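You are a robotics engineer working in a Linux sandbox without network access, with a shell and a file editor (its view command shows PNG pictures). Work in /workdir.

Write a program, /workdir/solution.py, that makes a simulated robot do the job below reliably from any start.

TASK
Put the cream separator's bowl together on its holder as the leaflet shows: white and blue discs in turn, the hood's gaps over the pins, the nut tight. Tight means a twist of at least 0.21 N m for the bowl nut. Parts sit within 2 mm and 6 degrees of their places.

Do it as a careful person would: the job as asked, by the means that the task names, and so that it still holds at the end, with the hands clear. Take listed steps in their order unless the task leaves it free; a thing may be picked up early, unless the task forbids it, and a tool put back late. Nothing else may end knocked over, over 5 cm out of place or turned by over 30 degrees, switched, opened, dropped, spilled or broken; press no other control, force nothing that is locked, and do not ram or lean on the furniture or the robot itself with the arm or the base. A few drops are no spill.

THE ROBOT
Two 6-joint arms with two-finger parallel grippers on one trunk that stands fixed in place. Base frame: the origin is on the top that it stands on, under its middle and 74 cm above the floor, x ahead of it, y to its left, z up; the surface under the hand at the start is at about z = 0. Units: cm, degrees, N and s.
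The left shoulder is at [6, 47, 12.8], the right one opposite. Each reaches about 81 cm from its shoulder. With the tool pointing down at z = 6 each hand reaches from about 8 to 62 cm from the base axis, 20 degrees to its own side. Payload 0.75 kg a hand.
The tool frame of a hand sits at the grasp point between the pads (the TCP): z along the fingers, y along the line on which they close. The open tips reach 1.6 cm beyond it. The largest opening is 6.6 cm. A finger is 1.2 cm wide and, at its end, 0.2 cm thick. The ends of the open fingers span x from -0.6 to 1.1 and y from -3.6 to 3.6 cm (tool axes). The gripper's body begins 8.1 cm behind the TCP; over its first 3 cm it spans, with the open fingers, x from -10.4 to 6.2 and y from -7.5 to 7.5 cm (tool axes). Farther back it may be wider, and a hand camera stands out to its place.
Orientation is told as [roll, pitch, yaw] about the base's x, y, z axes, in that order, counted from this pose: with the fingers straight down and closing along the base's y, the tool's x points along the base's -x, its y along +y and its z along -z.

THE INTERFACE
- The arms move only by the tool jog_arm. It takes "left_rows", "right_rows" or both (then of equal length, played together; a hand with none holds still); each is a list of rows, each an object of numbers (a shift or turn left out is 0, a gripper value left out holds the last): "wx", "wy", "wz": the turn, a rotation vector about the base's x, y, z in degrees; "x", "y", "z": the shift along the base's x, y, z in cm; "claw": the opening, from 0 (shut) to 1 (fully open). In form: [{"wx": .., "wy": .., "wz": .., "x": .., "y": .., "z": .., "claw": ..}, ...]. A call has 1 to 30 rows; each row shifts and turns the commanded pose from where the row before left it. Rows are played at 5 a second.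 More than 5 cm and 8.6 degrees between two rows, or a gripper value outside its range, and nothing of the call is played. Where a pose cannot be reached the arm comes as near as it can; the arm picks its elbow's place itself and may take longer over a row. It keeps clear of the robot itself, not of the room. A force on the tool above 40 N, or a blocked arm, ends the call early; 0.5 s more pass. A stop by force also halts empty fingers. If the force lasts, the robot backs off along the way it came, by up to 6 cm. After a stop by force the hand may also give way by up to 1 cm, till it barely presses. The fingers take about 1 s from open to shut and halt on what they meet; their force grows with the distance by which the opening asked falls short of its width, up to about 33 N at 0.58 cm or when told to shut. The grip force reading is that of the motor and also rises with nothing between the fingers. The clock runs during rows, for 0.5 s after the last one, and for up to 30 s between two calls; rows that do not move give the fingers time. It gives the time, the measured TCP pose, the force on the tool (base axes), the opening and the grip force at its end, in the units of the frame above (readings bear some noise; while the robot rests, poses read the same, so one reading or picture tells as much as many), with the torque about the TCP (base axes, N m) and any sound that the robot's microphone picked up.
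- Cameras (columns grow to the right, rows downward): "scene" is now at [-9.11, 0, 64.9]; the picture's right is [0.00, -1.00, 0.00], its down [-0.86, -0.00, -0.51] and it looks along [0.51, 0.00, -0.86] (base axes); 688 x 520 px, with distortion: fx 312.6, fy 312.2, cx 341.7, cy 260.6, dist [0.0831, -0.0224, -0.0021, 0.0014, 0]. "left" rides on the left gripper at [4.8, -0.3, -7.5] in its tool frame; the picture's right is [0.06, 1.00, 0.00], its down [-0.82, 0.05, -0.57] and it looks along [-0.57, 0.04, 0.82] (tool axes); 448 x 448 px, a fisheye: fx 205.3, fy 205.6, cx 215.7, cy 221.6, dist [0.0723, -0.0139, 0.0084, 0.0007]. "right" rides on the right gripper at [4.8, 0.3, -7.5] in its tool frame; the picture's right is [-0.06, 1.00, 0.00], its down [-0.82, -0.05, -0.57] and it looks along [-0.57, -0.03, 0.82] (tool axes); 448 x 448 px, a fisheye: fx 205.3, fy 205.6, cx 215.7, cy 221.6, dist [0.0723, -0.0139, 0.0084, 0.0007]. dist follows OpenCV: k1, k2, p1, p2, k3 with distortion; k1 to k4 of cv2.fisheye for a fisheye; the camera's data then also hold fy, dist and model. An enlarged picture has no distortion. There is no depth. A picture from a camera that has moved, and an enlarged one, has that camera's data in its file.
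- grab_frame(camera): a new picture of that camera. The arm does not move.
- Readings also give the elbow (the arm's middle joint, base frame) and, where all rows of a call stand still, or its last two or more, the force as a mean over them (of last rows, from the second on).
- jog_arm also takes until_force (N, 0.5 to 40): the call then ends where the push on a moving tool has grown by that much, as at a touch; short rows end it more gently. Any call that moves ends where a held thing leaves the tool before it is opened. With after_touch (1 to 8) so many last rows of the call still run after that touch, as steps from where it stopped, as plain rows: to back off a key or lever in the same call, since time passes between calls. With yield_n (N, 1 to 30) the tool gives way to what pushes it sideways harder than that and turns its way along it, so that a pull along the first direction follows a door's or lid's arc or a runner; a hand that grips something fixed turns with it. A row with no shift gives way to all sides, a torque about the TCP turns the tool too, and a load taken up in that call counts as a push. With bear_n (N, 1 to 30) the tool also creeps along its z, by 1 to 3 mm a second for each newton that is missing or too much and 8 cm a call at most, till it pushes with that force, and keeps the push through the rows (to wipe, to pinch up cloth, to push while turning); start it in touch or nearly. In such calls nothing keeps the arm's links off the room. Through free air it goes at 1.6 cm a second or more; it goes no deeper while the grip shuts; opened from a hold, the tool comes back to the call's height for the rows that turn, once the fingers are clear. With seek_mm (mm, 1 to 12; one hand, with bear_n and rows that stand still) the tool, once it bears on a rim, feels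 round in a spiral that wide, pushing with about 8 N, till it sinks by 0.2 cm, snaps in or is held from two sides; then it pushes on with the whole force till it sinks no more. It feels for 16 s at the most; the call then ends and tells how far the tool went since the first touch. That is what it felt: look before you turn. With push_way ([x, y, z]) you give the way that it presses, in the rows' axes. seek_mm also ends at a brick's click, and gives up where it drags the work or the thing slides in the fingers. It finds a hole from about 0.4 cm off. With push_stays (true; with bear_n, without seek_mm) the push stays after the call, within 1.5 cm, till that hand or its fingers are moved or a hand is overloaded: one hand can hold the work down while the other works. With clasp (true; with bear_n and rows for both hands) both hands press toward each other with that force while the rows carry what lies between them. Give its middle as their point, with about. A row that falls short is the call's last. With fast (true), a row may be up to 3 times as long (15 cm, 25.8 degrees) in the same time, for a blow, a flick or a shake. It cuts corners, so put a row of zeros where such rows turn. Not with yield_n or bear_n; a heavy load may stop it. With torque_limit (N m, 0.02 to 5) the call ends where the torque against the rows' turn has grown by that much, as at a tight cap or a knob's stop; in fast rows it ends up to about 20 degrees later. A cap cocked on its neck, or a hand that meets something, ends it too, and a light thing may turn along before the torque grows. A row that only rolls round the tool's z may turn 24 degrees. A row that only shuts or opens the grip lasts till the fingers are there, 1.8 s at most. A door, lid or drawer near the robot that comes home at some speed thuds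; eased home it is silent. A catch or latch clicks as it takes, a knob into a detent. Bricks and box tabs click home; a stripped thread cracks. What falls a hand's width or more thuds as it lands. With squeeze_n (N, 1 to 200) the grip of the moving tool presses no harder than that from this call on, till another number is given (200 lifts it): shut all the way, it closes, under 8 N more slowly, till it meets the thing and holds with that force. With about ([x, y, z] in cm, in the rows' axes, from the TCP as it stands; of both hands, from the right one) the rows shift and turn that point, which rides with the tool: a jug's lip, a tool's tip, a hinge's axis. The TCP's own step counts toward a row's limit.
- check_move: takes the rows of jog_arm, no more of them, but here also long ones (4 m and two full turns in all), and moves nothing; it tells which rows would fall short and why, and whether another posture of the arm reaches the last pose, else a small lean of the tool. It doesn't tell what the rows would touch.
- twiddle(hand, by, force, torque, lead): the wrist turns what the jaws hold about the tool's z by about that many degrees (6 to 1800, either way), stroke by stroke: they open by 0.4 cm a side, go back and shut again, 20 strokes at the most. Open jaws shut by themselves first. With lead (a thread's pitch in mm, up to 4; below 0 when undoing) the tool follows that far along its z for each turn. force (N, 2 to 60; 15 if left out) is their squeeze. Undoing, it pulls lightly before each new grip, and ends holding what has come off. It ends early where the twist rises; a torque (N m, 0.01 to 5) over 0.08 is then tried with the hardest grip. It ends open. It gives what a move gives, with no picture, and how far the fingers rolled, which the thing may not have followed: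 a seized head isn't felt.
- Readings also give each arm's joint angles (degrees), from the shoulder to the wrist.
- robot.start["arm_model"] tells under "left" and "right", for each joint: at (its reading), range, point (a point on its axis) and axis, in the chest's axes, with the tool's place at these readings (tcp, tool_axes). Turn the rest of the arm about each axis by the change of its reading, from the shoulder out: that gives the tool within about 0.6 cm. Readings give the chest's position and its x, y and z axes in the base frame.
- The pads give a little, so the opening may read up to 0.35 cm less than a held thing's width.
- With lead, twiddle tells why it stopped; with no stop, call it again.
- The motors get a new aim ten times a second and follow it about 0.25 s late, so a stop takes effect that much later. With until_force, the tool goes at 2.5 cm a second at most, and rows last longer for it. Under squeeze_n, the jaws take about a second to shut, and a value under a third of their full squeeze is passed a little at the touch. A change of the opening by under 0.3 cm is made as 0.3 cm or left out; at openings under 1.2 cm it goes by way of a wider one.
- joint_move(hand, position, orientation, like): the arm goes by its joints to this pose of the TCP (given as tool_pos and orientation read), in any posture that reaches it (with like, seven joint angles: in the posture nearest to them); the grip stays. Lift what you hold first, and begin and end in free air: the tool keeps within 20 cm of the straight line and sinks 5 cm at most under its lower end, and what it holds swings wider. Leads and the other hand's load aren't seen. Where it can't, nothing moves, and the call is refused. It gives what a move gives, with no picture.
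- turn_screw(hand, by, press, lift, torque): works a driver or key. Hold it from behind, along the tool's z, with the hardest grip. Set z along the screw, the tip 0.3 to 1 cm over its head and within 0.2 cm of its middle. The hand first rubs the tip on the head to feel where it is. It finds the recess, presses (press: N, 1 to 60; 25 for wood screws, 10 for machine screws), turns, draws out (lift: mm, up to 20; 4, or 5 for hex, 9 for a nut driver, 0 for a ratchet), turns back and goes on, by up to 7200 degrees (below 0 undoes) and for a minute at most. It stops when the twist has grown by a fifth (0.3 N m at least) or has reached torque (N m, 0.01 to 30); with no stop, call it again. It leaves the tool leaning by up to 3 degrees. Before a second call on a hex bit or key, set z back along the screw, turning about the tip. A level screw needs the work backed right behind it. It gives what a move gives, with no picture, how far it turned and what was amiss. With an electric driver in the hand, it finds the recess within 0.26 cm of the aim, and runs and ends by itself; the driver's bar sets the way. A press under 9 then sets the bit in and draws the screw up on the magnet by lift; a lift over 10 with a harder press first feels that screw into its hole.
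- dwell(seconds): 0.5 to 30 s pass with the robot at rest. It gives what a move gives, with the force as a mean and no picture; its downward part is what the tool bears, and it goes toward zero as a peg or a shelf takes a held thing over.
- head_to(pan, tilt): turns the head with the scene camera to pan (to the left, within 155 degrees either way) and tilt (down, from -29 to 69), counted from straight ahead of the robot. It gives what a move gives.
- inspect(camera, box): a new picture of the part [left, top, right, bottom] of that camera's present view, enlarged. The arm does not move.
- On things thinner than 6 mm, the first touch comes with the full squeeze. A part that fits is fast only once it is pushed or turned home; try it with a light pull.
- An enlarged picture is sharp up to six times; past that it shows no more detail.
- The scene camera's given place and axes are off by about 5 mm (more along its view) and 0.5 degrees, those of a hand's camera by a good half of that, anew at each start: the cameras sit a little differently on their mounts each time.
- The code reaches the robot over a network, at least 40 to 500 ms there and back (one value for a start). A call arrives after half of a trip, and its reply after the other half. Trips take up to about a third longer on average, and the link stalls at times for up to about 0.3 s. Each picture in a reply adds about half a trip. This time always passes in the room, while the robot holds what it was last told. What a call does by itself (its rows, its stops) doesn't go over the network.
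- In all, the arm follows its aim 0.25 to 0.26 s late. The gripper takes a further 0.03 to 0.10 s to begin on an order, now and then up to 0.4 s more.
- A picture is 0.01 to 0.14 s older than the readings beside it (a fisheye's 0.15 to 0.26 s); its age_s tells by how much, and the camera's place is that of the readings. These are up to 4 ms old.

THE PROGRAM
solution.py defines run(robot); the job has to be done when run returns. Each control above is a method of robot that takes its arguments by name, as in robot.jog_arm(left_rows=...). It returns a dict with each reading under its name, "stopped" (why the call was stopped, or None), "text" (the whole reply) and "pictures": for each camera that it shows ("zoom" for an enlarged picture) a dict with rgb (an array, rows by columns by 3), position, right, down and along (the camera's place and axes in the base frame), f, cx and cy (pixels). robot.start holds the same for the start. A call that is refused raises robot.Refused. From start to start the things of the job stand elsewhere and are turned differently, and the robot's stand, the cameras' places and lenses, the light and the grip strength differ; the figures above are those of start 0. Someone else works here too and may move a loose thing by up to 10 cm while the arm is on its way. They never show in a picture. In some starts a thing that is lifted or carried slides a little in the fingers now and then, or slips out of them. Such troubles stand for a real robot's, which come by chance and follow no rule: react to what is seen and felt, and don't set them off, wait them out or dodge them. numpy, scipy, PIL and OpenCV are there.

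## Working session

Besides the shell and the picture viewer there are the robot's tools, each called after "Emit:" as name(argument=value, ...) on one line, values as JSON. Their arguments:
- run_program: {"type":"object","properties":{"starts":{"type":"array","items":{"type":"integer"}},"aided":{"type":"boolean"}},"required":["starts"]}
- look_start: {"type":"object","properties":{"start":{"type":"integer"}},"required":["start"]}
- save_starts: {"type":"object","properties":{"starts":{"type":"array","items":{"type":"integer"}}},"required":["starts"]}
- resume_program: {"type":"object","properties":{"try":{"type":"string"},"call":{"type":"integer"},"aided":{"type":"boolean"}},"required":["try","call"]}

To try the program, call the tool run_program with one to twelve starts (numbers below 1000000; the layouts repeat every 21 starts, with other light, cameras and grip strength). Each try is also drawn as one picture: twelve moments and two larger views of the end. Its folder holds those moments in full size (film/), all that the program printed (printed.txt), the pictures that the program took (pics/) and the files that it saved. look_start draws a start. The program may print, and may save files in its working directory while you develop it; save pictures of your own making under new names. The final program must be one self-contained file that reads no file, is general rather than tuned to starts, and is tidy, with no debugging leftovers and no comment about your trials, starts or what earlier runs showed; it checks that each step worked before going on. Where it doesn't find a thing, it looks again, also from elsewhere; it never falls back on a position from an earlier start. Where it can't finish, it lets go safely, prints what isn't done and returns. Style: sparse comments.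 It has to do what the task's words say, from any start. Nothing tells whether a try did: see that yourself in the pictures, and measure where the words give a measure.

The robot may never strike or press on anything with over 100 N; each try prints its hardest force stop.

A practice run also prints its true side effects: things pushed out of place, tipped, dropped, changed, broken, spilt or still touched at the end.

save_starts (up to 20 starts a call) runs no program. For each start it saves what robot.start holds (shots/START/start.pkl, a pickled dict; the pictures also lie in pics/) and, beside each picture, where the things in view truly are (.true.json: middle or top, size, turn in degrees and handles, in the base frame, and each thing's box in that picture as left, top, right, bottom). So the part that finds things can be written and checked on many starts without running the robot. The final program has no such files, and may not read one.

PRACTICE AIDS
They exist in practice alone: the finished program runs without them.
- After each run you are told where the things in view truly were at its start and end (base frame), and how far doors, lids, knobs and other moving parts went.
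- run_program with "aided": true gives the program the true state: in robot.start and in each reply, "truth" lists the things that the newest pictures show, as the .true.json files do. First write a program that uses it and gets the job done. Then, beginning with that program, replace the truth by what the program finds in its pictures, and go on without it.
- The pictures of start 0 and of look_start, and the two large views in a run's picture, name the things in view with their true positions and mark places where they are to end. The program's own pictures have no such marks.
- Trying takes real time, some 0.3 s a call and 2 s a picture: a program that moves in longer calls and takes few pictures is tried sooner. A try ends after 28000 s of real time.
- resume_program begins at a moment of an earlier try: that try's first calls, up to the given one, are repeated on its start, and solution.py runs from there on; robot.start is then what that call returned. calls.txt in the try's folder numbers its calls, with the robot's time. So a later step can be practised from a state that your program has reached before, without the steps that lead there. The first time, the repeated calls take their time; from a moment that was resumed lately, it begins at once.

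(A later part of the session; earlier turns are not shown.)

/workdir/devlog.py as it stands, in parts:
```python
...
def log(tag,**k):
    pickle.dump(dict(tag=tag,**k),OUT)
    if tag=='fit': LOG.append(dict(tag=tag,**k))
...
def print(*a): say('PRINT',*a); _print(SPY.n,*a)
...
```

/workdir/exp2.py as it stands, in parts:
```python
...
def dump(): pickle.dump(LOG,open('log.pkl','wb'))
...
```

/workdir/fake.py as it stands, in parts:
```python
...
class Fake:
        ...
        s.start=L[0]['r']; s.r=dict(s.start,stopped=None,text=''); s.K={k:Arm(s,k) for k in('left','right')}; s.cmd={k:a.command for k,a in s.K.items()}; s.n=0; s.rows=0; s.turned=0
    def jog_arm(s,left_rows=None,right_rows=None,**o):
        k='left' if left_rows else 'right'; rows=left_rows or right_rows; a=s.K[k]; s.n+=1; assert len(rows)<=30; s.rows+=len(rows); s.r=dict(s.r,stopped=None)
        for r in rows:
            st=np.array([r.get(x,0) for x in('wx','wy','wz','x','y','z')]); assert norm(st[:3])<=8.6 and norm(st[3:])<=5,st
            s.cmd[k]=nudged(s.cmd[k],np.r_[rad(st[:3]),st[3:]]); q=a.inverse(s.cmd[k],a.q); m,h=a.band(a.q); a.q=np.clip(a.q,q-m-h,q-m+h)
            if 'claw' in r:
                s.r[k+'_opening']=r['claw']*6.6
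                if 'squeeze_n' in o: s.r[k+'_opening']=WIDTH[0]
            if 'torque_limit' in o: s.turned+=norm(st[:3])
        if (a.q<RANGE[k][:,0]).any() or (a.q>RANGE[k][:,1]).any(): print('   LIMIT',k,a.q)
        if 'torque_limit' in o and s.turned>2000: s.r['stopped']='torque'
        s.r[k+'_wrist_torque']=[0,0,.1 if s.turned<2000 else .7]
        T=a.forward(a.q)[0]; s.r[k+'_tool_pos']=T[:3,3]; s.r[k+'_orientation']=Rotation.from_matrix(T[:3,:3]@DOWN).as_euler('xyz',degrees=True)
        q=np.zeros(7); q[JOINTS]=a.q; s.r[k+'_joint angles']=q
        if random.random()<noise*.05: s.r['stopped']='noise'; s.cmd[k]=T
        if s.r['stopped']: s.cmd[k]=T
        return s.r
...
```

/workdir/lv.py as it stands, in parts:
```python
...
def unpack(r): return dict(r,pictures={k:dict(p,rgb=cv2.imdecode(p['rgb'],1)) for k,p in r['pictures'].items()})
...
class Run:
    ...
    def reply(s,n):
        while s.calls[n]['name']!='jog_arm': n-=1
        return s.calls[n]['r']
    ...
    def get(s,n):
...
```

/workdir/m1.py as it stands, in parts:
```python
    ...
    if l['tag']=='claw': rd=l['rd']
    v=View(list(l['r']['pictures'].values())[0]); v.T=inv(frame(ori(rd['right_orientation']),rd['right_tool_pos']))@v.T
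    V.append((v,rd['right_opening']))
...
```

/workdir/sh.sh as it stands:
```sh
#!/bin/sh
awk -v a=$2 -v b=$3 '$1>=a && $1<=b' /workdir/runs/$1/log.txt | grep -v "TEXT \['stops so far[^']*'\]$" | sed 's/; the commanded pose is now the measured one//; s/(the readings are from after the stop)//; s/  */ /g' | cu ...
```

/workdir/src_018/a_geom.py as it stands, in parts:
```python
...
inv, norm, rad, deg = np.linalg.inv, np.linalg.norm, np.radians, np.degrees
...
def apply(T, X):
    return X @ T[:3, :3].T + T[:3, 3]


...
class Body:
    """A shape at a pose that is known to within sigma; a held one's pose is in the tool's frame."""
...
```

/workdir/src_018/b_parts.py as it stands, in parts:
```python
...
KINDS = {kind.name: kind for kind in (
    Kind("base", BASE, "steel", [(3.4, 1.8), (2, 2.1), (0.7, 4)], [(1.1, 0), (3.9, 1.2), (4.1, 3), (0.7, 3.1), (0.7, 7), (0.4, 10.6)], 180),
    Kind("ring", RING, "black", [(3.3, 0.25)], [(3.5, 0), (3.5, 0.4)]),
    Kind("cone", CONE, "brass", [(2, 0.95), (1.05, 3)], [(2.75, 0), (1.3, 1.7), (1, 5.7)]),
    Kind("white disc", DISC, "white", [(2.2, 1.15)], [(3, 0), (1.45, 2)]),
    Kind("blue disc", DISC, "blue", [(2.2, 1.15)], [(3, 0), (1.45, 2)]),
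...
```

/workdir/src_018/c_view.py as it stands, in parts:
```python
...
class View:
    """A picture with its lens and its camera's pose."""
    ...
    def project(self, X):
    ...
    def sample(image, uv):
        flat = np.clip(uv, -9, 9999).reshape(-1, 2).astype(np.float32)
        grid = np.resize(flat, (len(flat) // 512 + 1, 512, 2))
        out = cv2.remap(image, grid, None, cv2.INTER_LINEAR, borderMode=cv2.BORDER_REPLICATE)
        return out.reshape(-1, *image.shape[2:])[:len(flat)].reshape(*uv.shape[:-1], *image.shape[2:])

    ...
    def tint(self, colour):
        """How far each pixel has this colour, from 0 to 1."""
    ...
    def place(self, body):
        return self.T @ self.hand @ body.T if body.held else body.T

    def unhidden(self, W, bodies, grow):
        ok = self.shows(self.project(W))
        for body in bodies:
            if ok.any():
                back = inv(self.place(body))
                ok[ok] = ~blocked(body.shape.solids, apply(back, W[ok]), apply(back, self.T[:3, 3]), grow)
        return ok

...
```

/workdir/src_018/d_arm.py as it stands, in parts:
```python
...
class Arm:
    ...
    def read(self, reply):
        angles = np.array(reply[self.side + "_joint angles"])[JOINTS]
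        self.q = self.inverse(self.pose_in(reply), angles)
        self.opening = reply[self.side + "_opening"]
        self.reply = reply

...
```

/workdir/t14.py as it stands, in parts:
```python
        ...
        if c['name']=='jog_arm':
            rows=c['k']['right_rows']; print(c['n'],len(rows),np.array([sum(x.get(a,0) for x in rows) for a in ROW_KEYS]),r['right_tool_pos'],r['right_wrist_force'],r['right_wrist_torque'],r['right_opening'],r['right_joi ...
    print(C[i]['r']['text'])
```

View /workdir/pics/a.png

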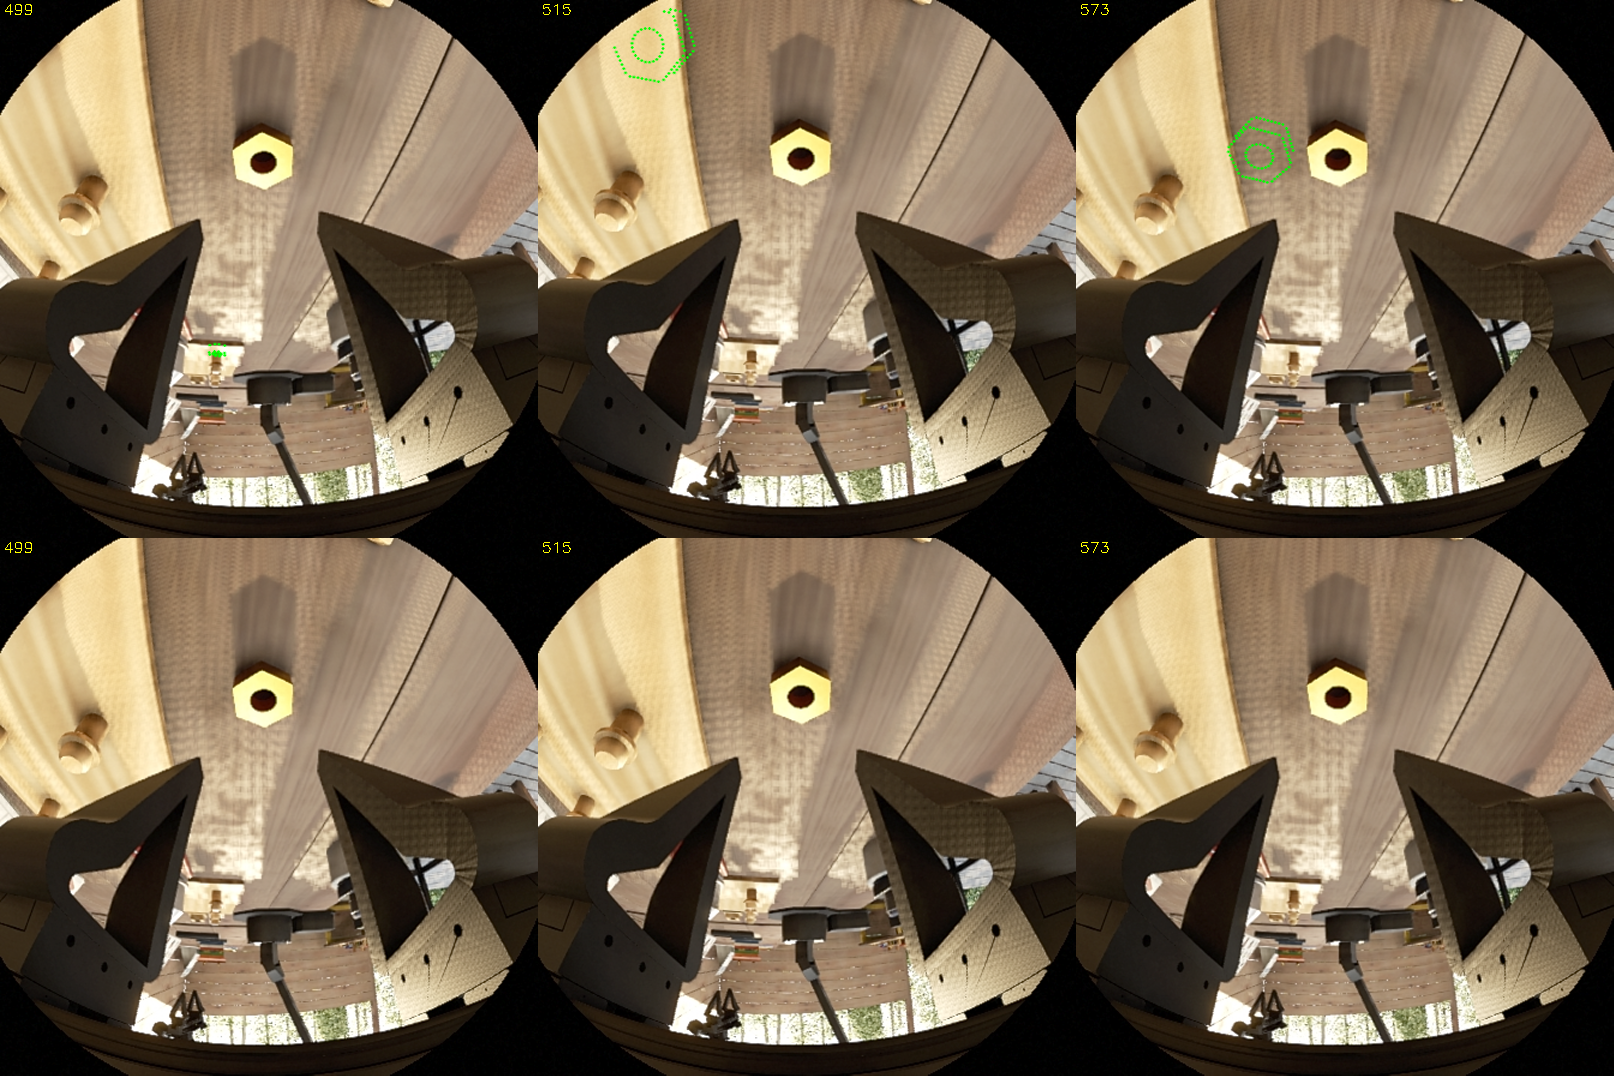

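```bash
cd /workdir && export OMP_NUM_THREADS=1 && cat t20.py; cat > t30.py <<'E'
from lv import *
import glob
# colours on the skin of every fitted brass body
rows=[]
for run in sorted(glob.glob('runs/01[4678]_*')):
    run=run[5:]
    try: R=Run(run)
    except Exception as e: print(run,e); continue
    for n,fs in R.fits.items():
        if n not in R.calls: continue
        f=fs[0]
        names=[b[0] for b in f['bodies']]
        cand=[f for f in fs if len(f['bodies'])==1 and f['bodies'][0][0] in('nut','cone') and f['bodies'][0][3]>.6]
        if not cand: continue
        r=unpack(R.calls[n]['r']); tr=r.get('truth') or []
        v=View(list(r['pictures'].values())[0])
        for name in ('nut','cone'):
            best=None
            for f in cand:
                b=f['bodies'][0]
                if b[0]!=name: continue
                v.T=f['cam'];v.hand=f['hand']; B=Body(KINDS[name].shape,b[1],kind=KINDS[name],held=b[2]); T=v.place(B)
                t=[t for t in tr if t['name']=={'nut':'bowl nut','cone':'distributor cone'}[name]]
                if t and norm((T[:3,3]-t[0]['centre'])[:2])<1.5: best=(f,B,T)
            if best:
                f,B,T=best; v.T=f['cam'];v.hand=f['hand']
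                sk=apply(T,B.kind.skin); sk=sk[v.unhidden(sk,[B],-.15)]
                if len(sk)<2: continue
                uv=v.project(sk); c=v.sample(v.soft,uv); t=v.sample(v.tint('brass'),uv).mean()
                rows.append((t,run,n,name,B.held,R.calls[n]['k']['camera'],np.median(c,0).round()))
rows.sort(key=lambda r:r[0])
print(len(rows))
for r in rows[:45]: print(*r)
pickle.dump(rows,open('brass.pkl','wb'))
E
time python3 t30.py
```

```text
from lv import *
import glob
rows={}
for d in sorted(glob.glob('runs/016_*'))+sorted(glob.glob('runs/014_*')):
    run=d.split('/')[1]; R=Run(run)
    for n,F in R.fits.items():
        if n not in R.calls or R.calls[n]['name']!='grab_frame' or R.calls[n]['k']['camera']=='scene': continue
        f=F[-1]; name,T,held,sup,seen=f['bodies'][0]
        if name not in KINDS or sup<.55 or len(F)>4: continue
        v,B,c=R.get(n); b=Body(KINDS[name].shape,T,kind=KINDS[name],held=held)
        skin=apply(v.place(b),b.kind.skin); skin=skin[v.unhidden(skin,[b]+c+[x for x in B if x.kind is not b.kind or norm(v.place(x)[:3,3]-v.place(b)[:3,3])>.3],-.15)]
        if len(skin)<2: continue
        L=np.log(v.soft+6); li=L.mean(2); m=li>3.6; med=np.median(L[m],0)
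        s=np.median(v.sample(L,v.project(skin)),0)
        t=v.sample(v.tint(b.kind.colour),v.project(skin)).mean()
        rows.setdefault((b.kind.name,run,R.calls[n]['k']['camera']),[]).append((s[0]-s[1],s[2]-s[1],s[2]-s[0],s.mean()-np.median(li[m]),med[2]-med[0],t))
pickle.dump(rows,open('col.pkl','wb'))
for k in sorted(rows):
    a=np.array(rows[k])
    if k[0]=='white disc' or (a[:,5].min()<.5 and k[0] not in('base','hood')): print(k,len(a),'min',a.min(0).round(2),'max',a.max(0).round(2))
1107
0.00081647496 018_start52 543 nut False right [254. 255. 166.]
0.007768199 018_start52 517 nut False right [254. 253. 157.]
0.12714635 018_start52 583 nut False right [255. 240. 140.]
0.1291793 018_start57 499 nut False right [255. 255. 169.]
0.14144684 018_start57 573 nut False right [255. 247. 156.]
0.14855994 018_start57 746 nut False right [255. 255. 169.]
0.17263478 018_start57 515 nut False right [255. 251. 158.]
0.21557988 017_start51 610 nut False right [245. 246. 139.]
0.3123745 018_start57 1016 nut False right [255. 254. 140.]
0.31957442 018_start57 1076 nut False right [255. 254. 138.]
0.3448054 018_start57 560 nut False right [255. 250. 135.]
0.3816282 018_start57 956 nut False right [255. 251. 135.]
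0.39446005 018_start57 678 nut False right [255. 246. 133.]
0.40752998 018_start57 733 nut False right [255. 247. 128.]
0.41177082 018_start57 791 nut False right [255. 248. 132.]
0.41213366 018_start57 846 nut False right [252. 233. 124.]
0.41414735 018_start57 901 nut False right [247. 228. 121.]
0.4484221 018_start57 618 nut False right [255. 240. 125.]
0.5583348 018_start57 898 nut False left [166. 127.  67.]
0.5775688 018_start57 1073 nut False left [168. 132.  66.]
0.58448666 018_start57 675 nut False left [189. 152.  79.]
0.62084305 018_start57 843 nut False left [163. 128.  66.]
0.6359956 018_start57 615 nut False left [171. 131.  65.]
0.6560244 018_start57 1070 nut False right [255. 244. 125.]
0.65686035 018_start57 672 nut False right [254. 234. 120.]
0.6583977 018_start57 1010 nut False right [255. 243. 125.]
0.66092306 018_start57 895 nut False right [254. 237. 122.]
0.673714 018_start57 840 nut False right [255. 242. 123.]
0.6812803 018_start57 785 nut False right [254. 230. 116.]
0.68370456 018_start57 612 nut False right [240. 215. 110.]
0.6858262 017_start42 122 cone True left [149.  98.  41.]
0.69141847 018_start57 950 nut False right [255. 246. 124.]
0.69227046 018_start57 727 nut False right [255. 243. 123.]
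0.69384605 017_start45 10 cone False scene [105.  63.  26.]
0.6957562 018_start57 96 cone False left [89. 59. 29.]
0.69644284 016_start25 122 cone True left [109.  77.  29.]
0.6966459 018_start57 554 nut False right [254. 231. 117.]
0.6996471 016_start25 117 cone True left [117.  88.  35.]
0.7057085 018_start37 144 cone True left [111.  76.  32.]
0.7065804 017_start25 116 cone True left [116.  79.  35.]
0.7096613 014_start3 11 cone False scene [99. 68. 27.]
0.71194863 017_start25 120 cone True left [110.  75.  32.]
0.7151263 016_start31 138 cone True left [84. 57. 23.]
0.7161152 017_start42 128 cone True left [135.  81.  32.]
0.7168922 016_start31 10 cone False scene [84. 54. 20.]
real	0m16.983s
user	0m15.421s
sys	0m1.487s
```

```bash
cd /workdir && export OMP_NUM_THREADS=1 && grep -n "ring seated\|eased\|faults" runs/018_start*/log.txt | sed 's/runs.018_//; s/log.txt//' | cut -c1-170; ./sh.sh 018_start48 60 260 200 | head -120
```

```text
start37/:1:0 0s PRINT faults [ 0.09 -0.49  0.  ] {'top disc': 1, 'cone': 1, 'hood': 1}
start37/:35:91 170s ring seated False [-0.03 -0.39] L 0.33 true [ 0.  -0.4] 4.2
start37/:39:100 189s eased ring right
start37/:41:102 189s ring seated True [-0.02 -0.13] L 0.72 true [-0.1 -0.2] 3.5
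start38/:1:0 0s PRINT faults [-0.16 -0.47  0.  ] {'base': 1, 'nut': 1, 'white disc': 1}
start38/:35:92 160s ring seated False [-0.34 -0.27] L 0.51 true [-0.4 -0.4] 4.1
start38/:39:104 191s eased ring left
start38/:41:106 191s ring seated False [-0.13 -0.33] L 0.37 true [-0.2 -0.3] 4.1
start38/:45:117 213s eased ring left
start38/:47:119 213s ring seated False [-0.6  -0.58] L 0.47 true [-0.6 -0.4] 4.1
start38/:51:130 230s eased ring left
start38/:53:132 230s ring seated True [ 0.01 -0.  ] L 0.79 true [0.1 0. ] 3.4
start43/:1:0 0s PRINT faults [-0.19  0.23  0.  ] {'base': 1, 'hood': 1, 'blue disc': 1}
start43/:36:91 192s ring seated True [-0.07  0.06] L 0.79 true [0.  0.1] 3.4
start45/:1:0 0s PRINT faults [-0.41  0.29  0.  ] {'ring': 1, 'nut': 1, 'base': 1}
start45/:107:152 207s ring seated False [-0.43  0.18] L 0.58 true [-0.4  0.2] 3.6
start45/:111:164 239s eased ring left
start45/:113:166 239s ring seated True [-0.12 -0.02] L 0.74 true [0. 0.] 3.4
start47/:1:0 0s PRINT faults [-0.44 -0.67  0.  ] {'ring': 1, 'blue disc': 1, 'nut': 1}
start47/:49:130 255s ring seated False [-0.45 -0.72] L 0.34 true [-0.5 -0.6] 4.2
start47/:53:139 277s eased ring right
start47/:55:141 277s ring seated True [-0.12 -0.04] L 0.83 true [0. 0.] 3.4
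start48/:1:0 0s PRINT faults [-1.24  0.38  0.  ] {'blue disc': 1, 'base': 1, 'nut': 1}
start48/:44:110 185s ring seated False [-1.29  0.24] L 0.65 true [-1.4  0.3] 3.5
start48/:48:119 201s eased ring right
start48/:50:121 201s ring seated False [-1.12  0.26] L 0.73 true [-1.2  0.3] 3.5
start48/:54:130 216s eased ring right
start48/:56:132 216s ring seated False [-0.54  0.18] L 0.56 true [-0.6  0.2] 3.6
start48/:60:141 231s eased ring right
start48/:62:143 231s ring seated False [-0.3   0.11] L 0.57 true [-0.3  0.1] 3.6
start48/:66:152 246s eased ring right
start48/:68:154 246s ring seated False [-0.29  0.12] L 0.52 true [-0.4  0.1] 3.6
start49/:1:0 0s PRINT faults [-0.2   0.15  0.  ] {'blue disc': 1, 'hood': 1, 'ring': 1}
start49/:63:123 189s ring seated True [-0.08  0.01] L 0.74 true [0.  0.1] 3.4
start52/:1:0 0s PRINT faults [-0.22  0.13  0.  ] {'cone': 1, 'top disc': 1, 'base': 1}
start52/:71:151 217s ring seated True [0.   0.04] L 0.90 true [0.  0.1] 3.4
start56/:1:0 0s PRINT faults [ 0.27 -0.42  0.  ] {'white disc': 1, 'base': 1, 'hood': 1}
start56/:40:106 190s ring seated False [ 0.31 -0.27] L 0.42 true [ 0.4 -0.4] 4.2
start56/:44:116 209s eased ring right
start56/:46:118 209s ring seated True [-0.14  0.06] L 0.84 true [-0.1  0. ] 3.4
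start57/:1:0 0s PRINT faults [0.04 0.25 0.  ] {'hood': 1, 'cone': 1, 'top disc': 1}
start57/:43:91 195s ring seated True [-0.04  0.04] L 0.79 true [0. 0.] 3.4
61 110s claw 3.5 3.45 0.0
63 112s watch#63 seen 81 sup 0.68 jump 0.1 [ 0. 0.14 -0.18]
64 112s seated True base s0.64 L0.64 [22.25 -9.16 1.36] y90 t0.5 true [21.6, -10.1, 6.7] err [ 0.62 0.98 -0.04] y-90 t0 sup 0.6666666666666666
65 112s grip ring right twist -2 lean 0
69 128s sight 2.5 ring s0.68 L0.74 [ 25.32 -54.36 1.51] y0 t1.4 true [23.8, -54.1, 1.5] err [ 1.52 -0.26 0.21] y-96 t0
70 128s grip ring right twist 1 lean 0
73 132s sight 0.8 ring s0.60 L0.77 [ 25.37 -54.31 1.38] y0 t0.8 true [23.8, -54.1, 1.5] err [ 1.57 -0.2 0.08] y-96 t0
76 140s claw 6.0 5.52 0.1
78 142s picked 5.53 ('ring s0.76 L0.95 [ 25.46 -54.29 5.46] y0 t2.8 true [23.9, -54.1, 5.5] err [ 1.57 -0.19 0.16] y-96 t0', array([-0.04, -0.02, 1.56]))
81 153s watch#81 seen 280 sup 0.74 jump 0.3 [-0.13 0.14 0.05] | held ring s0.93 L0.96 [22.07 -8.86 13.77] y87 t1.4 true [21.5, -9.7, 14.0] err [ 0.58 0.84 -0.03] y-9 t2
83 155s watch#83 seen 287 sup 0.72 jump 0.3 [-0.13 0.14 0.06] | held ring s0.93 L0.97 [22.25 -9.09 12.76] y86 t0.5 true [21.7, -10.0, 13.0] err [ 0.55 0.9 -0.04] y-10 t1
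85 158s watch#85 seen 395 sup 0.74 jump 0.4 [-0.03 0.12 0.26] | held ring s0.80 L0.87 [22.33 -9.16 4.97] y87 t0.7 true [21.7, -10.0, 5.1] err [0.63 0.84 0.07] y-10 t1
85 158s lowered to 4.90 0: 4.97 [1.3, 0.7, 2.3]
86 158s watch#86 seen 397 sup 0.75 jump 0.4 [-0.04 0.16 0.23] | held ring s0.81 L0.86 [22.32 -9.12 4.93] y87 t0.5 true [21.7, -10.0, 5.1] err [0.62 0.88 0.03] y-10 t1
90 162s watch#90 seen 401 sup 0.42 jump 0.1 [-0.02 0.05 0.04] | held ring s0.76 L0.88 [22.15 -9.26 4.64] y86 t0.5 true [21.5, -10.1, 5.0] err [ 0.65 0.84 -0.16] y-10 t1
94 166s watch#94 seen 405 sup 0.42 jump 0.1 [-0.03 0.07 0.05] | held ring s0.83 L0.89 [22.19 -9.05 5.01] y87 t3.0 true [21.6, -9.9, 5.2] err [0.59 0.84 0.01] y-9 t1
96 168s watch#96 seen 401 sup 0.77 jump 0.3 [-0.02 0.1 0.26] | held ring s0.79 L0.91 [22.16 -9.13 5.01] y87 t3.7 true [21.5, -10.0, 5.1] err [0.66 0.88 0.11] y-10 t2
98 170s watch#98 seen 403 sup 0.76 jump 0.3 [-0.06 0.12 0.26] | held ring s0.80 L0.85 [22.12 -9.07 4.94] y86 t1.1 true [21.5, -9.9, 5.0] err [0.61 0.83 0.14] y-10 t2
103 177s watch#103 seen 416 sup 0.44 jump 0.0 [-0.03 -0.02 0.01] | held ring s0.82 L0.83 [22.06 -9.52 3.41] y86 t2.5 true [21.4, -10.2, 3.7] err [ 0.66 0.67 -0.09] y-15 t4
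103 177s lowered to 3.60 (0, 0, 0): 3.41 [1.1, 0.2, 4.3]
107 183s claw 4.4 4.54 0.0
109 185s watch#109 seen 289 sup 0.78 jump 0.2 [-0.11 0.2 0.09]
110 185s ring seated False [-1.29 0.24] L 0.65 true [-1.4 0.3] 3.5
114 191s watch#114 seen 350 sup 0.76 jump 0.4 [-0.05 0.12 0.25]
117 196s claw 5.4 5.35 0.1
118 198s claw 4.4 4.47 0.1
119 201s eased ring right
120 201s watch#120 seen 289 sup 0.76 jump 0.3 [-0.13 0.14 0.08]
121 201s ring seated False [-1.12 0.26] L 0.73 true [-1.2 0.3] 3.5
125 206s watch#125 seen 355 sup 0.74 jump 0.4 [-0.04 0.09 0.23]
128 212s claw 5.4 5.38 0.0
129 213s claw 4.4 4.48 0.0
130 216s eased ring right
131 216s watch#131 seen 287 sup 0.71 jump 0.3 [-0.1 0.11 0.13]
132 216s ring seated False [-0.54 0.18] L 0.56 true [-0.6 0.2] 3.6
136 222s watch#136 seen 353 sup 0.74 jump 0.4 [0.01 0.06 0.28]
139 227s claw 5.4 5.37 0.1
140 228s claw 4.4 4.42 0.0
141 231s eased ring right
142 231s watch#142 seen 285 sup 0.74 jump 0.3 [-0.14 0.13 0.08]
143 231s ring seated False [-0.3 0.11] L 0.57 true [-0.3 0.1] 3.6
147 236s watch#147 seen 348 sup 0.78 jump 0.5 [-0.01 0.09 0.28]
150 242s claw 5.4 5.41 0.0
151 243s claw 4.4 4.48 0.1
152 246s eased ring right
153 246s watch#153 seen 285 sup 0.77 jump 0.3 [-0.13 0.16 0.07]
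154 246s ring seated False [-0.29 0.12] L 0.52 true [-0.4 0.1] 3.6
154 246s PRINT Setback: the ring is not in its seat
156 250s claw 3 2.98 0.1
157 250s grip ring right twist -87 lean 20
159 255s sight 2.5 ring s0.00 L0.00 [22.52 -9.23 2.62] y87 t3.4 true [21.2, -9.9, 3.6] err [ 1.31 0.68 -0.78] y-12 t3
159 255s picked 4.38 None
159 255s PRINT Setback: the ring is not where it was seen
161 258s claw 4.4 4.38 0.0
171 267s survey 0 [22.18 -9.13 0. ] cone 0.79 [37.7 15.5 -0.1] hood 0.79 [ 43.7 -30.8 0.3] nut 0.93 [ 3.7 -18. 0.1] ring 0.28 [ 51.7 -14.2 1.2] 14
179 271s survey 25 [22.18 -9.13 0. ] cone 0.79 [37.7 15.5 -0.1] hood 0.79 [ 43.7 -30.8 0.3] nut 0.93 [ 3.7 -18. 0.1] ring 0.28 [ 51.7 -14.2 1.2] 14
187 275s survey -25 [22.18 -9.13 0. ] cone 0.79 [37.7 15.5 -0.1] hood 0.79 [ 43.7 -30.8 0.3] nut 0.93 [ 3.7 -18. 0.1] ring 0.28 [ 51.7 -14.2 1.2] 14
215 353s grip ring None
215 353s picked 6.58 None
215 353s PRINT Setback: the ring lies out of reach
217 355s claw 6.6 6.58 0.1
227 365s survey 0 [22.18 -9.13 0. ] cone 0.79 [37.7 15.5 -0.1] hood 0.79 [ 43.7 -30.8 0.3] nut 0.93 [ 3.7 -18. 0.1] ring 0.28 [ 52.6 -50.6 1.3] 14
235 368s survey 25 [22.18 -9.13 0. ] cone 0.79 [37.7 15.5 -0.1] hood 0.79 [ 43.7 -30.8 0.3] nut 0.93 [ 3.7 -18. 0.1] ring 0.28 [ 52.6 -50.6 1.3] 14
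243 372s survey -25 [22.18 -9.13 0. ] cone 0.79 [37.7 15.5 -0.1] hood 0.79 [ 43.7 -30.8 0.3] nut 0.93 [ 3.7 -18. 0.1] ring 0.32 [ 52.5 -14.1 1.2] 14
```

```bash
cd /workdir && export OMP_NUM_THREADS=1 && cat > t31.py <<'E'
from lv import *
import re
for run in ['018_start48','018_start38','018_start37','018_start45','018_start47','018_start56']:
    R=Run(run); txt=open(f'runs/{run}/log.txt').read().split('\n')
    prev=None
    for l in txt:
        if 'ring seated' in l: prev=l; print('   ',l)
        if 'eased ring' in l:
            n=int(l.split()[0]); side=l.split()[-1]
            for k in range(n-6,n):
                c=R.calls[k]
                if c['name']=='jog_arm':
                    r=c['r']; print(run,k,len(c['k'][side+'_rows']),r[side+'_tool_pos'],r[side+'_orientation'],r[side+'_opening'],r[side+'_wrist_force'])
E
python3 t31.py
```

```text
    110 185s ring seated False [-1.29  0.24] L 0.65 true [-1.4  0.3] 3.5
018_start48 113 9 [22.16, -10.35, 6.84] [3.3, 2.6, 75.0] 3.03 [0.4, 0.8, 3.9]
018_start48 115 3 [22.18, -10.45, 6.29] [2.8, 2.9, 74.3] 3.03 [1.1, 1.6, 2.8]
018_start48 116 7 [22.15, -10.5, 5.65] [2.5, 2.6, 74.5] 3.01 [-0.4, -0.1, 14.7]
018_start48 117 2 [21.32, -10.21, 5.63] [3.0, 2.5, 75.2] 5.35 [-3.3, 0.0, 14.1]
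018_start48 118 2 [21.69, -10.27, 5.61] [2.4, 2.3, 75.2] 4.47 [-2.0, 0.4, 13.4]
    121 201s ring seated False [-1.12  0.26] L 0.73 true [-1.2  0.3] 3.5
018_start48 124 9 [22.08, -10.4, 6.76] [2.9, 3.0, 72.3] 3.01 [0.2, 0.8, 2.6]
018_start48 126 3 [22.08, -10.47, 6.28] [2.7, 2.9, 71.9] 3.01 [1.2, 0.7, 2.4]
018_start48 127 7 [22.12, -10.45, 5.27] [2.5, 2.7, 71.8] 3.0 [0.1, -0.3, 7.7]
018_start48 128 2 [21.59, -10.22, 5.23] [2.3, 2.7, 72.5] 5.38 [-1.8, 1.0, 5.8]
018_start48 129 2 [21.87, -10.28, 5.25] [2.2, 2.6, 72.1] 4.48 [0.9, 1.5, 8.0]
    132 216s ring seated False [-0.54  0.18] L 0.56 true [-0.6  0.2] 3.6
018_start48 135 9 [22.11, -10.38, 6.85] [2.6, 2.8, 67.7] 2.99 [-0.7, 0.7, 3.6]
018_start48 137 3 [22.04, -10.45, 6.25] [2.2, 3.1, 67.2] 2.99 [1.1, 0.8, 2.4]
018_start48 138 7 [22.17, -10.42, 5.24] [2.4, 3.2, 66.8] 2.98 [1.4, 2.0, 8.2]
018_start48 139 2 [21.84, -10.2, 5.24] [2.4, 2.7, 67.1] 5.37 [-0.1, 3.5, 7.7]
018_start48 140 2 [22.22, -10.36, 5.25] [2.3, 2.8, 66.6] 4.42 [-0.4, -1.4, 5.2]
    143 231s ring seated False [-0.3   0.11] L 0.57 true [-0.3  0.1] 3.6
018_start48 146 9 [22.12, -10.42, 6.8] [2.7, 3.5, 64.8] 2.94 [-0.1, 1.9, 3.2]
018_start48 148 3 [22.14, -10.4, 6.25] [2.0, 3.1, 64.3] 2.94 [2.3, 1.7, 2.9]
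018_start48 149 7 [22.14, -10.45, 5.24] [2.0, 3.0, 64.3] 2.93 [-2.3, -3.9, 4.1]
018_start48 150 2 [21.85, -10.37, 5.25] [2.2, 3.2, 64.5] 5.41 [-3.8, -1.3, 5.7]
018_start48 151 2 [22.22, -10.48, 5.26] [2.1, 3.1, 64.3] 4.48 [-1.4, -0.6, 5.0]
    154 246s ring seated False [-0.29  0.12] L 0.52 true [-0.4  0.1] 3.6
    92 160s ring seated False [-0.34 -0.27] L 0.51 true [-0.4 -0.4] 4.1
018_start38 98 9 [26.41, -0.62, 6.94] [-2.4, -0.8, -50.1] 2.96 [0.8, -2.0, 2.1]
018_start38 100 4 [26.39, -0.59, 6.08] [-2.3, -0.1, -49.7] 2.96 [-0.1, -0.8, 1.8]
018_start38 101 7 [26.47, -0.58, 5.25] [-2.2, -0.4, -49.7] 2.96 [0.4, -3.7, 11.7]
018_start38 102 2 [26.26, -0.93, 5.27] [-2.6, -1.3, -50.0] 5.02 [2.5, -8.5, 9.4]
018_start38 103 2 [26.51, -0.69, 5.26] [-2.5, -1.0, -49.6] 4.41 [-2.5, 3.9, 4.4]
    106 191s ring seated False [-0.13 -0.33] L 0.37 true [-0.2 -0.3] 4.1
018_start38 111 9 [26.38, -0.31, 6.61] [-2.5, 0.8, -19.9] 3.02 [0.9, -0.7, 2.9]
018_start38 113 3 [26.49, -0.49, 6.28] [-2.4, 0.9, -19.9] 3.02 [-5.5, 9.6, -0.2]
018_start38 114 8 [26.5, -0.55, 5.25] [-2.6, 1.0, -19.9] 3.02 [-0.5, 0.8, 6.2]
018_start38 115 2 [26.25, -0.94, 5.29] [-3.4, 0.6, -20.5] 4.64 [-0.4, -4.1, 5.0]
018_start38 116 2 [26.34, -0.82, 5.27] [-3.2, 0.8, -20.4] 4.23 [-0.5, -2.3, 5.7]
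    119 213s ring seated False [-0.6  -0.58] L 0.47 true [-0.6 -0.4] 4.1
018_start38 125 4 [26.5, -0.71, 6.3] [-2.5, -0.3, -44.3] 2.96 [-1.2, 1.5, 2.7]
018_start38 126 3 [26.52, -0.59, 6.3] [-2.2, 0.0, -44.4] 2.96 [-1.1, 3.2, 1.4]
018_start38 127 8 [26.54, -0.57, 5.25] [-2.3, -0.3, -44.2] 2.96 [0.4, -1.8, 7.7]
018_start38 128 2 [26.75, -0.48, 5.24] [-2.6, -0.2, -43.8] 5.25 [-2.5, 6.3, 6.7]
018_start38 129 2 [26.87, -0.48, 5.22] [-2.4, -0.4, -43.4] 4.41 [-0.5, 0.3, 7.7]
    132 230s ring seated True [ 0.01 -0.  ] L 0.79 true [0.1 0. ] 3.4
    91 170s ring seated False [-0.03 -0.39] L 0.33 true [ 0.  -0.4] 4.2
018_start37 94 9 [21.97, -9.56, 6.64] [-0.8, -2.3, -2.8] 2.94 [0.5, 1.1, 2.4]
018_start37 96 3 [21.98, -9.68, 6.18] [-0.8, -2.2, -2.8] 2.94 [-1.0, 0.3, 4.5]
018_start37 97 7 [21.93, -9.62, 5.2] [-0.2, -2.0, -2.5] 2.91 [-1.4, -0.5, 9.1]
018_start37 98 2 [21.96, -9.72, 5.24] [-0.6, -1.9, -2.5] 5.07 [-1.4, -2.4, 0.2]
018_start37 99 2 [21.98, -9.61, 5.22] [-0.3, -2.0, -2.5] 4.47 [-0.1, -2.2, -0.7]
    102 189s ring seated True [-0.02 -0.13] L 0.72 true [-0.1 -0.2] 3.5
    152 207s ring seated False [-0.43  0.18] L 0.58 true [-0.4  0.2] 3.6
018_start45 158 9 [26.11, 4.43, 6.86] [-2.2, -4.8, -111.6] 2.98 [1.1, -0.1, 2.5]
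018_start45 160 3 [26.08, 4.43, 6.58] [-2.2, -4.8, -111.6] 2.98 [0.9, -0.9, 2.5]
018_start45 161 8 [26.17, 4.39, 5.55] [-2.1, -4.7, -111.1] 3.0 [2.6, -2.5, 9.0]
018_start45 162 2 [26.18, 4.35, 5.58] [-1.8, -4.6, -111.2] 5.4 [-1.8, 4.3, 5.1]
018_start45 163 2 [26.24, 4.37, 5.54] [-1.8, -4.4, -111.2] 4.37 [-1.4, 4.6, 5.9]
    166 239s ring seated True [-0.12 -0.02] L 0.74 true [0. 0.] 3.4
    130 255s ring seated False [-0.45 -0.72] L 0.34 true [-0.5 -0.6] 4.2
018_start47 133 9 [26.46, -4.59, 6.43] [0.4, -2.0, 148.5] 2.94 [0.3, 2.2, 2.7]
018_start47 135 3 [26.1, -4.72, 6.21] [0.9, -1.6, 148.6] 2.94 [3.7, 8.0, -0.9]
018_start47 136 8 [26.07, -4.81, 5.14] [0.7, -1.5, 148.5] 2.91 [0.3, -0.6, 9.5]
018_start47 137 2 [26.05, -4.76, 5.16] [0.6, -1.6, 148.5] 5.34 [0.8, 0.2, 0.2]
018_start47 138 2 [26.02, -4.78, 5.17] [0.7, -1.7, 148.4] 4.48 [0.1, 1.1, -0.4]
    141 277s ring seated True [-0.12 -0.04] L 0.83 true [0. 0.] 3.4
    106 190s ring seated False [ 0.31 -0.27] L 0.42 true [ 0.4 -0.4] 4.2
018_start56 111 3 [27.02, -4.95, 6.05] [-1.1, 1.2, 49.1] 2.9 [2.2, 2.3, 2.2]
018_start56 112 3 [26.87, -4.87, 6.2] [-0.8, 1.4, 49.1] 2.9 [-0.2, 0.0, -3.7]
018_start56 113 7 [26.85, -4.86, 5.28] [-1.0, 1.3, 49.2] 2.9 [-0.4, -1.4, 5.1]
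018_start56 114 2 [26.73, -4.72, 5.29] [-0.6, 1.1, 49.2] 5.4 [-0.1, 1.3, 0.2]
018_start56 115 2 [26.78, -4.83, 5.33] [-0.9, 1.4, 49.3] 4.52 [-1.4, -2.3, -0.4]
    118 209s ring seated True [-0.14  0.06] L 0.84 true [-0.1  0. ] 3.4
```

```bash
cd /workdir && export OMP_NUM_THREADS=1 && ./sh.sh 018_start48 260 2000 240 | grep -v "survey\|claw" | head -70; cat runs/018_start48/printed.txt | tail -30; ls runs/018_start48
```

```text
272 450s grip ring left twist 1 lean 20
276 462s sight 2.5 ring s0.31 L0.02 [26.88 51.8 0.37] y-0 t0.7 true [21.2, -9.9, 3.6] err [ 5.68 61.7 -3.03] y-12 t3
276 462s picked 4.45 None
276 462s PRINT Setback: the ring is not where it was seen
333 556s grip ring left twist -13 lean 20
337 568s sight 2.5 ring s0.28 L0.04 [38.69 52.46 -0.34] y0 t0.6 true [21.2, -9.9, 3.6] err [17.49 62.36 -3.74] y-12 t3
337 568s picked 4.45 None
337 568s PRINT Setback: the ring is not where it was seen
394 662s grip ring left twist 14 lean 20
398 675s sight 2.5 ring s0.28 L0.00 [32.43 51.78 -0.62] y-0 t1.2 true [21.2, -9.9, 3.6] err [11.23 61.68 -4.02] y-12 t3
398 675s picked 4.45 None
398 675s PRINT Setback: the ring is not where it was seen
454 768s grip ring None
454 768s picked 6.58 None
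454 768s PRINT Setback: the ring lies out of reach
511 866s grip ring right twist 69 lean 20
513 871s sight 2.5 ring s0.95 L0.92 [22.17 -9.38 3.19] y-0 t3.0 true [21.2, -9.9, 3.6] err [ 0.96 0.52 -0.21] y-12 t3
514 871s grip ring right twist -37 lean 20
516 879s sight 2.5 ring s0.00 L0.00 [22.79 -9.07 1.99] y-0 t3.0 true [21.2, -9.9, 3.6] err [ 1.58 0.83 -1.41] y-12 t3
516 879s picked 4.48 None
516 879s PRINT Setback: the ring is not where it was seen
573 976s grip ring right twist 69 lean 20
575 981s sight 2.5 ring s0.00 L0.00 [22.06 -9.18 2.86] y0 t1.0 true [21.2, -9.9, 3.6] err [ 0.86 0.72 -0.54] y-12 t3
575 981s picked 4.48 None
575 981s PRINT Setback: the ring is not where it was seen
631 1079s grip ring None
631 1079s picked 6.58 None
631 1079s PRINT Setback: the ring lies out of reach
687 1177s grip ring None
687 1177s picked 6.58 None
687 1177s PRINT Setback: the ring lies out of reach
744 1276s grip ring right twist -27 lean 20
746 1287s TEXT ['stops so far: 1, the hardest at 50 N', 'stopped in row 17 (right hand): the force on the tool passed its limit at 50 N ']
746 1287s picked 4.48 None
746 1287s PRINT Setback: the right arm was stopped: stopped in row 17 (right hand): the force on the tool passed its limit at 50 N 
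746 1287s PRINT Not done: ring, cone, white disc, blue disc, white disc, blue disc, white disc, blue disc, white disc, blue disc, white disc, top disc, hood, nut (the right arm was stopped: stopped in row 17 (right hand): the force on the t
746 1287s PRINT Setback: no free way for the right arm
748 1289s PRINT Setback: no free way for the right arm
750 1291s PRINT Setback: no free way for the right arm
752 1293s PRINT Setback: no free way for the right arm
754 1295s PRINT Setback: no free way for the right arm
756 1297s PRINT Setback: no free way for the right arm
758 1299s PRINT Setback: no free way for the right arm
760 1301s PRINT Setback: no free way for the right arm
762 1303s PRINT Setback: no free way for the right arm
764 1305s PRINT Setback: no free way for the right arm
766 1307s PRINT Setback: no free way for the right arm
768 1309s PRINT Setback: no free way for the right arm
768 1309s PRINT The hands are not clear: no free way for the right arm
0 faults [-1.24  0.38  0.  ] {'blue disc': 1, 'base': 1, 'nut': 1}
38 Setback: FAULT dropped base at [36.35 38.13  1.02]
154 Setback: the ring is not in its seat
159 Setback: the ring is not where it was seen
215 Setback: the ring lies out of reach
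276 Setback: the ring is not where it was seen
337 Setback: the ring is not where it was seen
398 Setback: the ring is not where it was seen
454 Setback: the ring lies out of reach
516 Setback: the ring is not where it was seen
575 Setback: the ring is not where it was seen
631 Setback: the ring lies out of reach
687 Setback: the ring lies out of reach
746 Setback: the right arm was stopped: stopped in row 17 (right hand): the force on the tool passed its limit at 50 N (the readings are from after the stop); the commanded pose is now the measured one
746 Not done: ring, cone, white disc, blue disc, white disc, blue disc, white disc, blue disc, white disc, blue disc, white disc, top disc, hood, nut (the right arm was stopped: stopped in row 17 (right hand): the force on the tool passed its limit at 50 N (the readings are from after the stop); the commanded pose is now the measured one)
746 Setback: no free way for the right arm
748 Setback: no free way for the right arm
750 Setback: no free way for the right arm
752 Setback: no free way for the right arm
754 Setback: no free way for the right arm
756 Setback: no free way for the right arm
758 Setback: no free way for the right arm
760 Setback: no free way for the right arm
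762 Setback: no free way for the right arm
764 Setback: no free way for the right arm
766 Setback: no free way for the right arm
768 Setback: no free way for the right arm
768 The hands are not clear: no free way for the right arm
end: 768 calls 1309s cpu 95
calls.txt
film
film.png
log.pkl
log.txt
pics
printed.txt
solution.py
```

```bash
cd /workdir && export OMP_NUM_THREADS=1 && ./sh.sh 018_start48 700 748 300; cat > t32.py <<'E'
from lv import *
R=Run('018_start48')
for n in range(742,750):
    c=R.calls[n]; r=c['r']; print(n,c['name'],r.get('right_tool_pos'),r.get('right_orientation'),r.get('right_wrist_force'),r.get('right_elbow'))
    if n==746:
        rows=c['k']['right_rows']; p=np.array(R.reply(745)['right_tool_pos'])
        for w in rows: p=p+[w.get(k,0) for k in 'xyz']; print('   ',p)
for t in R.L[0]['r']['truth']: print(t['name'],t.get('centre'),t.get('size'),t.get('yaw'))
E
python3 t32.py
```

```text
707 1194s survey 25 [22.18 -9.13 0. ] cone 0.79 [37.7 15.5 -0.1] hood 0.79 [ 43.7 -30.8 0.3] nut 0.93 [ 3.7 -18. 0.1] ring 0.35 [ 22.2 -50.7 1.3] 14
715 1198s survey -25 [22.18 -9.13 0. ] cone 0.79 [37.7 15.5 -0.1] hood 0.79 [ 43.7 -30.8 0.3] nut 0.93 [ 3.7 -18. 0.1] ring 0.35 [ 22.2 -50.7 1.3] 14
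744 1276s grip ring right twist -27 lean 20
746 1287s TEXT ['stops so far: 1, the hardest at 50 N', 'stopped in row 17 (right hand): the force on the tool passed its limit at 50 N ']
746 1287s picked 4.48 None
746 1287s PRINT Setback: the right arm was stopped: stopped in row 17 (right hand): the force on the tool passed its limit at 50 N 
746 1287s PRINT Not done: ring, cone, white disc, blue disc, white disc, blue disc, white disc, blue disc, white disc, blue disc, white disc, top disc, hood, nut (the right arm was stopped: stopped in row 17 (right hand): the force on the tool passed its limit at 50 N )
746 1287s PRINT Setback: no free way for the right arm
748 1289s claw 4.4 4.48 0.1
748 1289s PRINT Setback: no free way for the right arm
742 jog_arm [24.33, -8.42, 19.48] [2.6, 13.3, 62.3] [-5.2, -9.3, -4.2] [13.8, -31.5, 38.0]
743 grab_frame None None None None
744 check_move None None None None
745 jog_arm [41.19, -22.03, 14.79] [1.9, -1.1, 18.6] [-6.5, -4.6, -2.6] [16.81, -39.51, 40.4]
746 jog_arm [66.2, -38.77, 10.56] [1.6, -14.3, -24.2] [-11.0, -0.9, 0.7] [32.0, -42.37, 28.3]
    [ 43.67 -22.81  14.43]
    [ 46.14 -23.76  14.07]
    [ 48.55 -24.86  13.72]
    [ 50.9  -26.1   13.38]
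    [ 53.15 -27.46  13.05]
    [ 55.28 -28.92  12.73]
    [ 57.25 -30.44  12.43]
    [ 59.09 -31.98  12.14]
    [ 60.75 -33.52  11.87]
    [ 62.24 -35.01  11.63]
    [ 63.55 -36.42  11.41]
    [ 64.66 -37.7   11.22]
    [ 65.58 -38.83  11.06]
    [ 66.3  -39.75  10.93]
    [ 66.83 -40.45  10.83]
    [ 67.15 -40.89  10.77]
    [ 67.25 -41.04  10.75]
    [ 67.09 -41.07  11.5 ]
    [ 67.15 -41.07  10.47]
    [ 67.2  -41.08   9.43]
    [ 67.19 -41.09   8.32]
    [ 67.19 -41.09   8.32]
747 jog_arm [66.22, -38.85, 10.71] [1.5, -14.5, -23.7] [3.4, 2.3, -3.7] [31.9, -42.5, 28.39]
748 jog_arm [66.25, -38.84, 10.74] [1.6, -14.6, -23.7] [7.1, 3.7, -3.0] [31.9, -42.5, 28.39]
749 jog_arm [66.25, -38.83, 10.76] [1.6, -14.6, -23.6] [8.5, 3.4, -3.8] [31.9, -42.5, 28.39]
bowl base [37.6, 36.8, 5.3] [8.2, 7.6, 10.6] 47.0
sealing ring [23.8, -54.1, 1.5] [7.1, 7.1, 0.4] -96.0
distributor cone [36.8, 14.5, 2.9] [5.5, 5.5, 5.7] -114.0
white disc [17.3, 2.7, 3.0] [6.0, 6.0, 2.0] -84.0
blue disc [21.0, -41.9, 3.0] [6.0, 6.0, 2.0] -90.0
white disc [26.5, 3.6, 3.0] [6.0, 6.0, 2.0] -84.0
blue disc [16.3, 11.8, 3.0] [6.0, 6.0, 2.0] -84.0
white disc [21.0, -32.7, 3.0] [6.0, 6.0, 2.0] -90.0
blue disc [30.2, -23.5, 3.0] [6.0, 6.0, 2.0] -90.0
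white disc [21.0, -23.5, 3.0] [6.0, 6.0, 2.0] -90.0
blue disc [15.4, 21.0, 3.0] [6.0, 6.0, 2.0] -84.0
white disc [25.5, 12.8, 3.0] [6.0, 6.0, 2.0] -84.0
red top disc [30.2, -32.7, 3.7] [6.0, 6.0, 3.4] -90.0
bowl hood [43.6, -32.0, 3.6] [8.0, 7.9, 7.2] 161.0
bowl nut [3.2, -19.0, 0.7] [3.0, 3.5, 1.3] 35.0
leaflet [55.3, 2.4, 13.3] [42.0, 19.3, 26.5] -90.0
```

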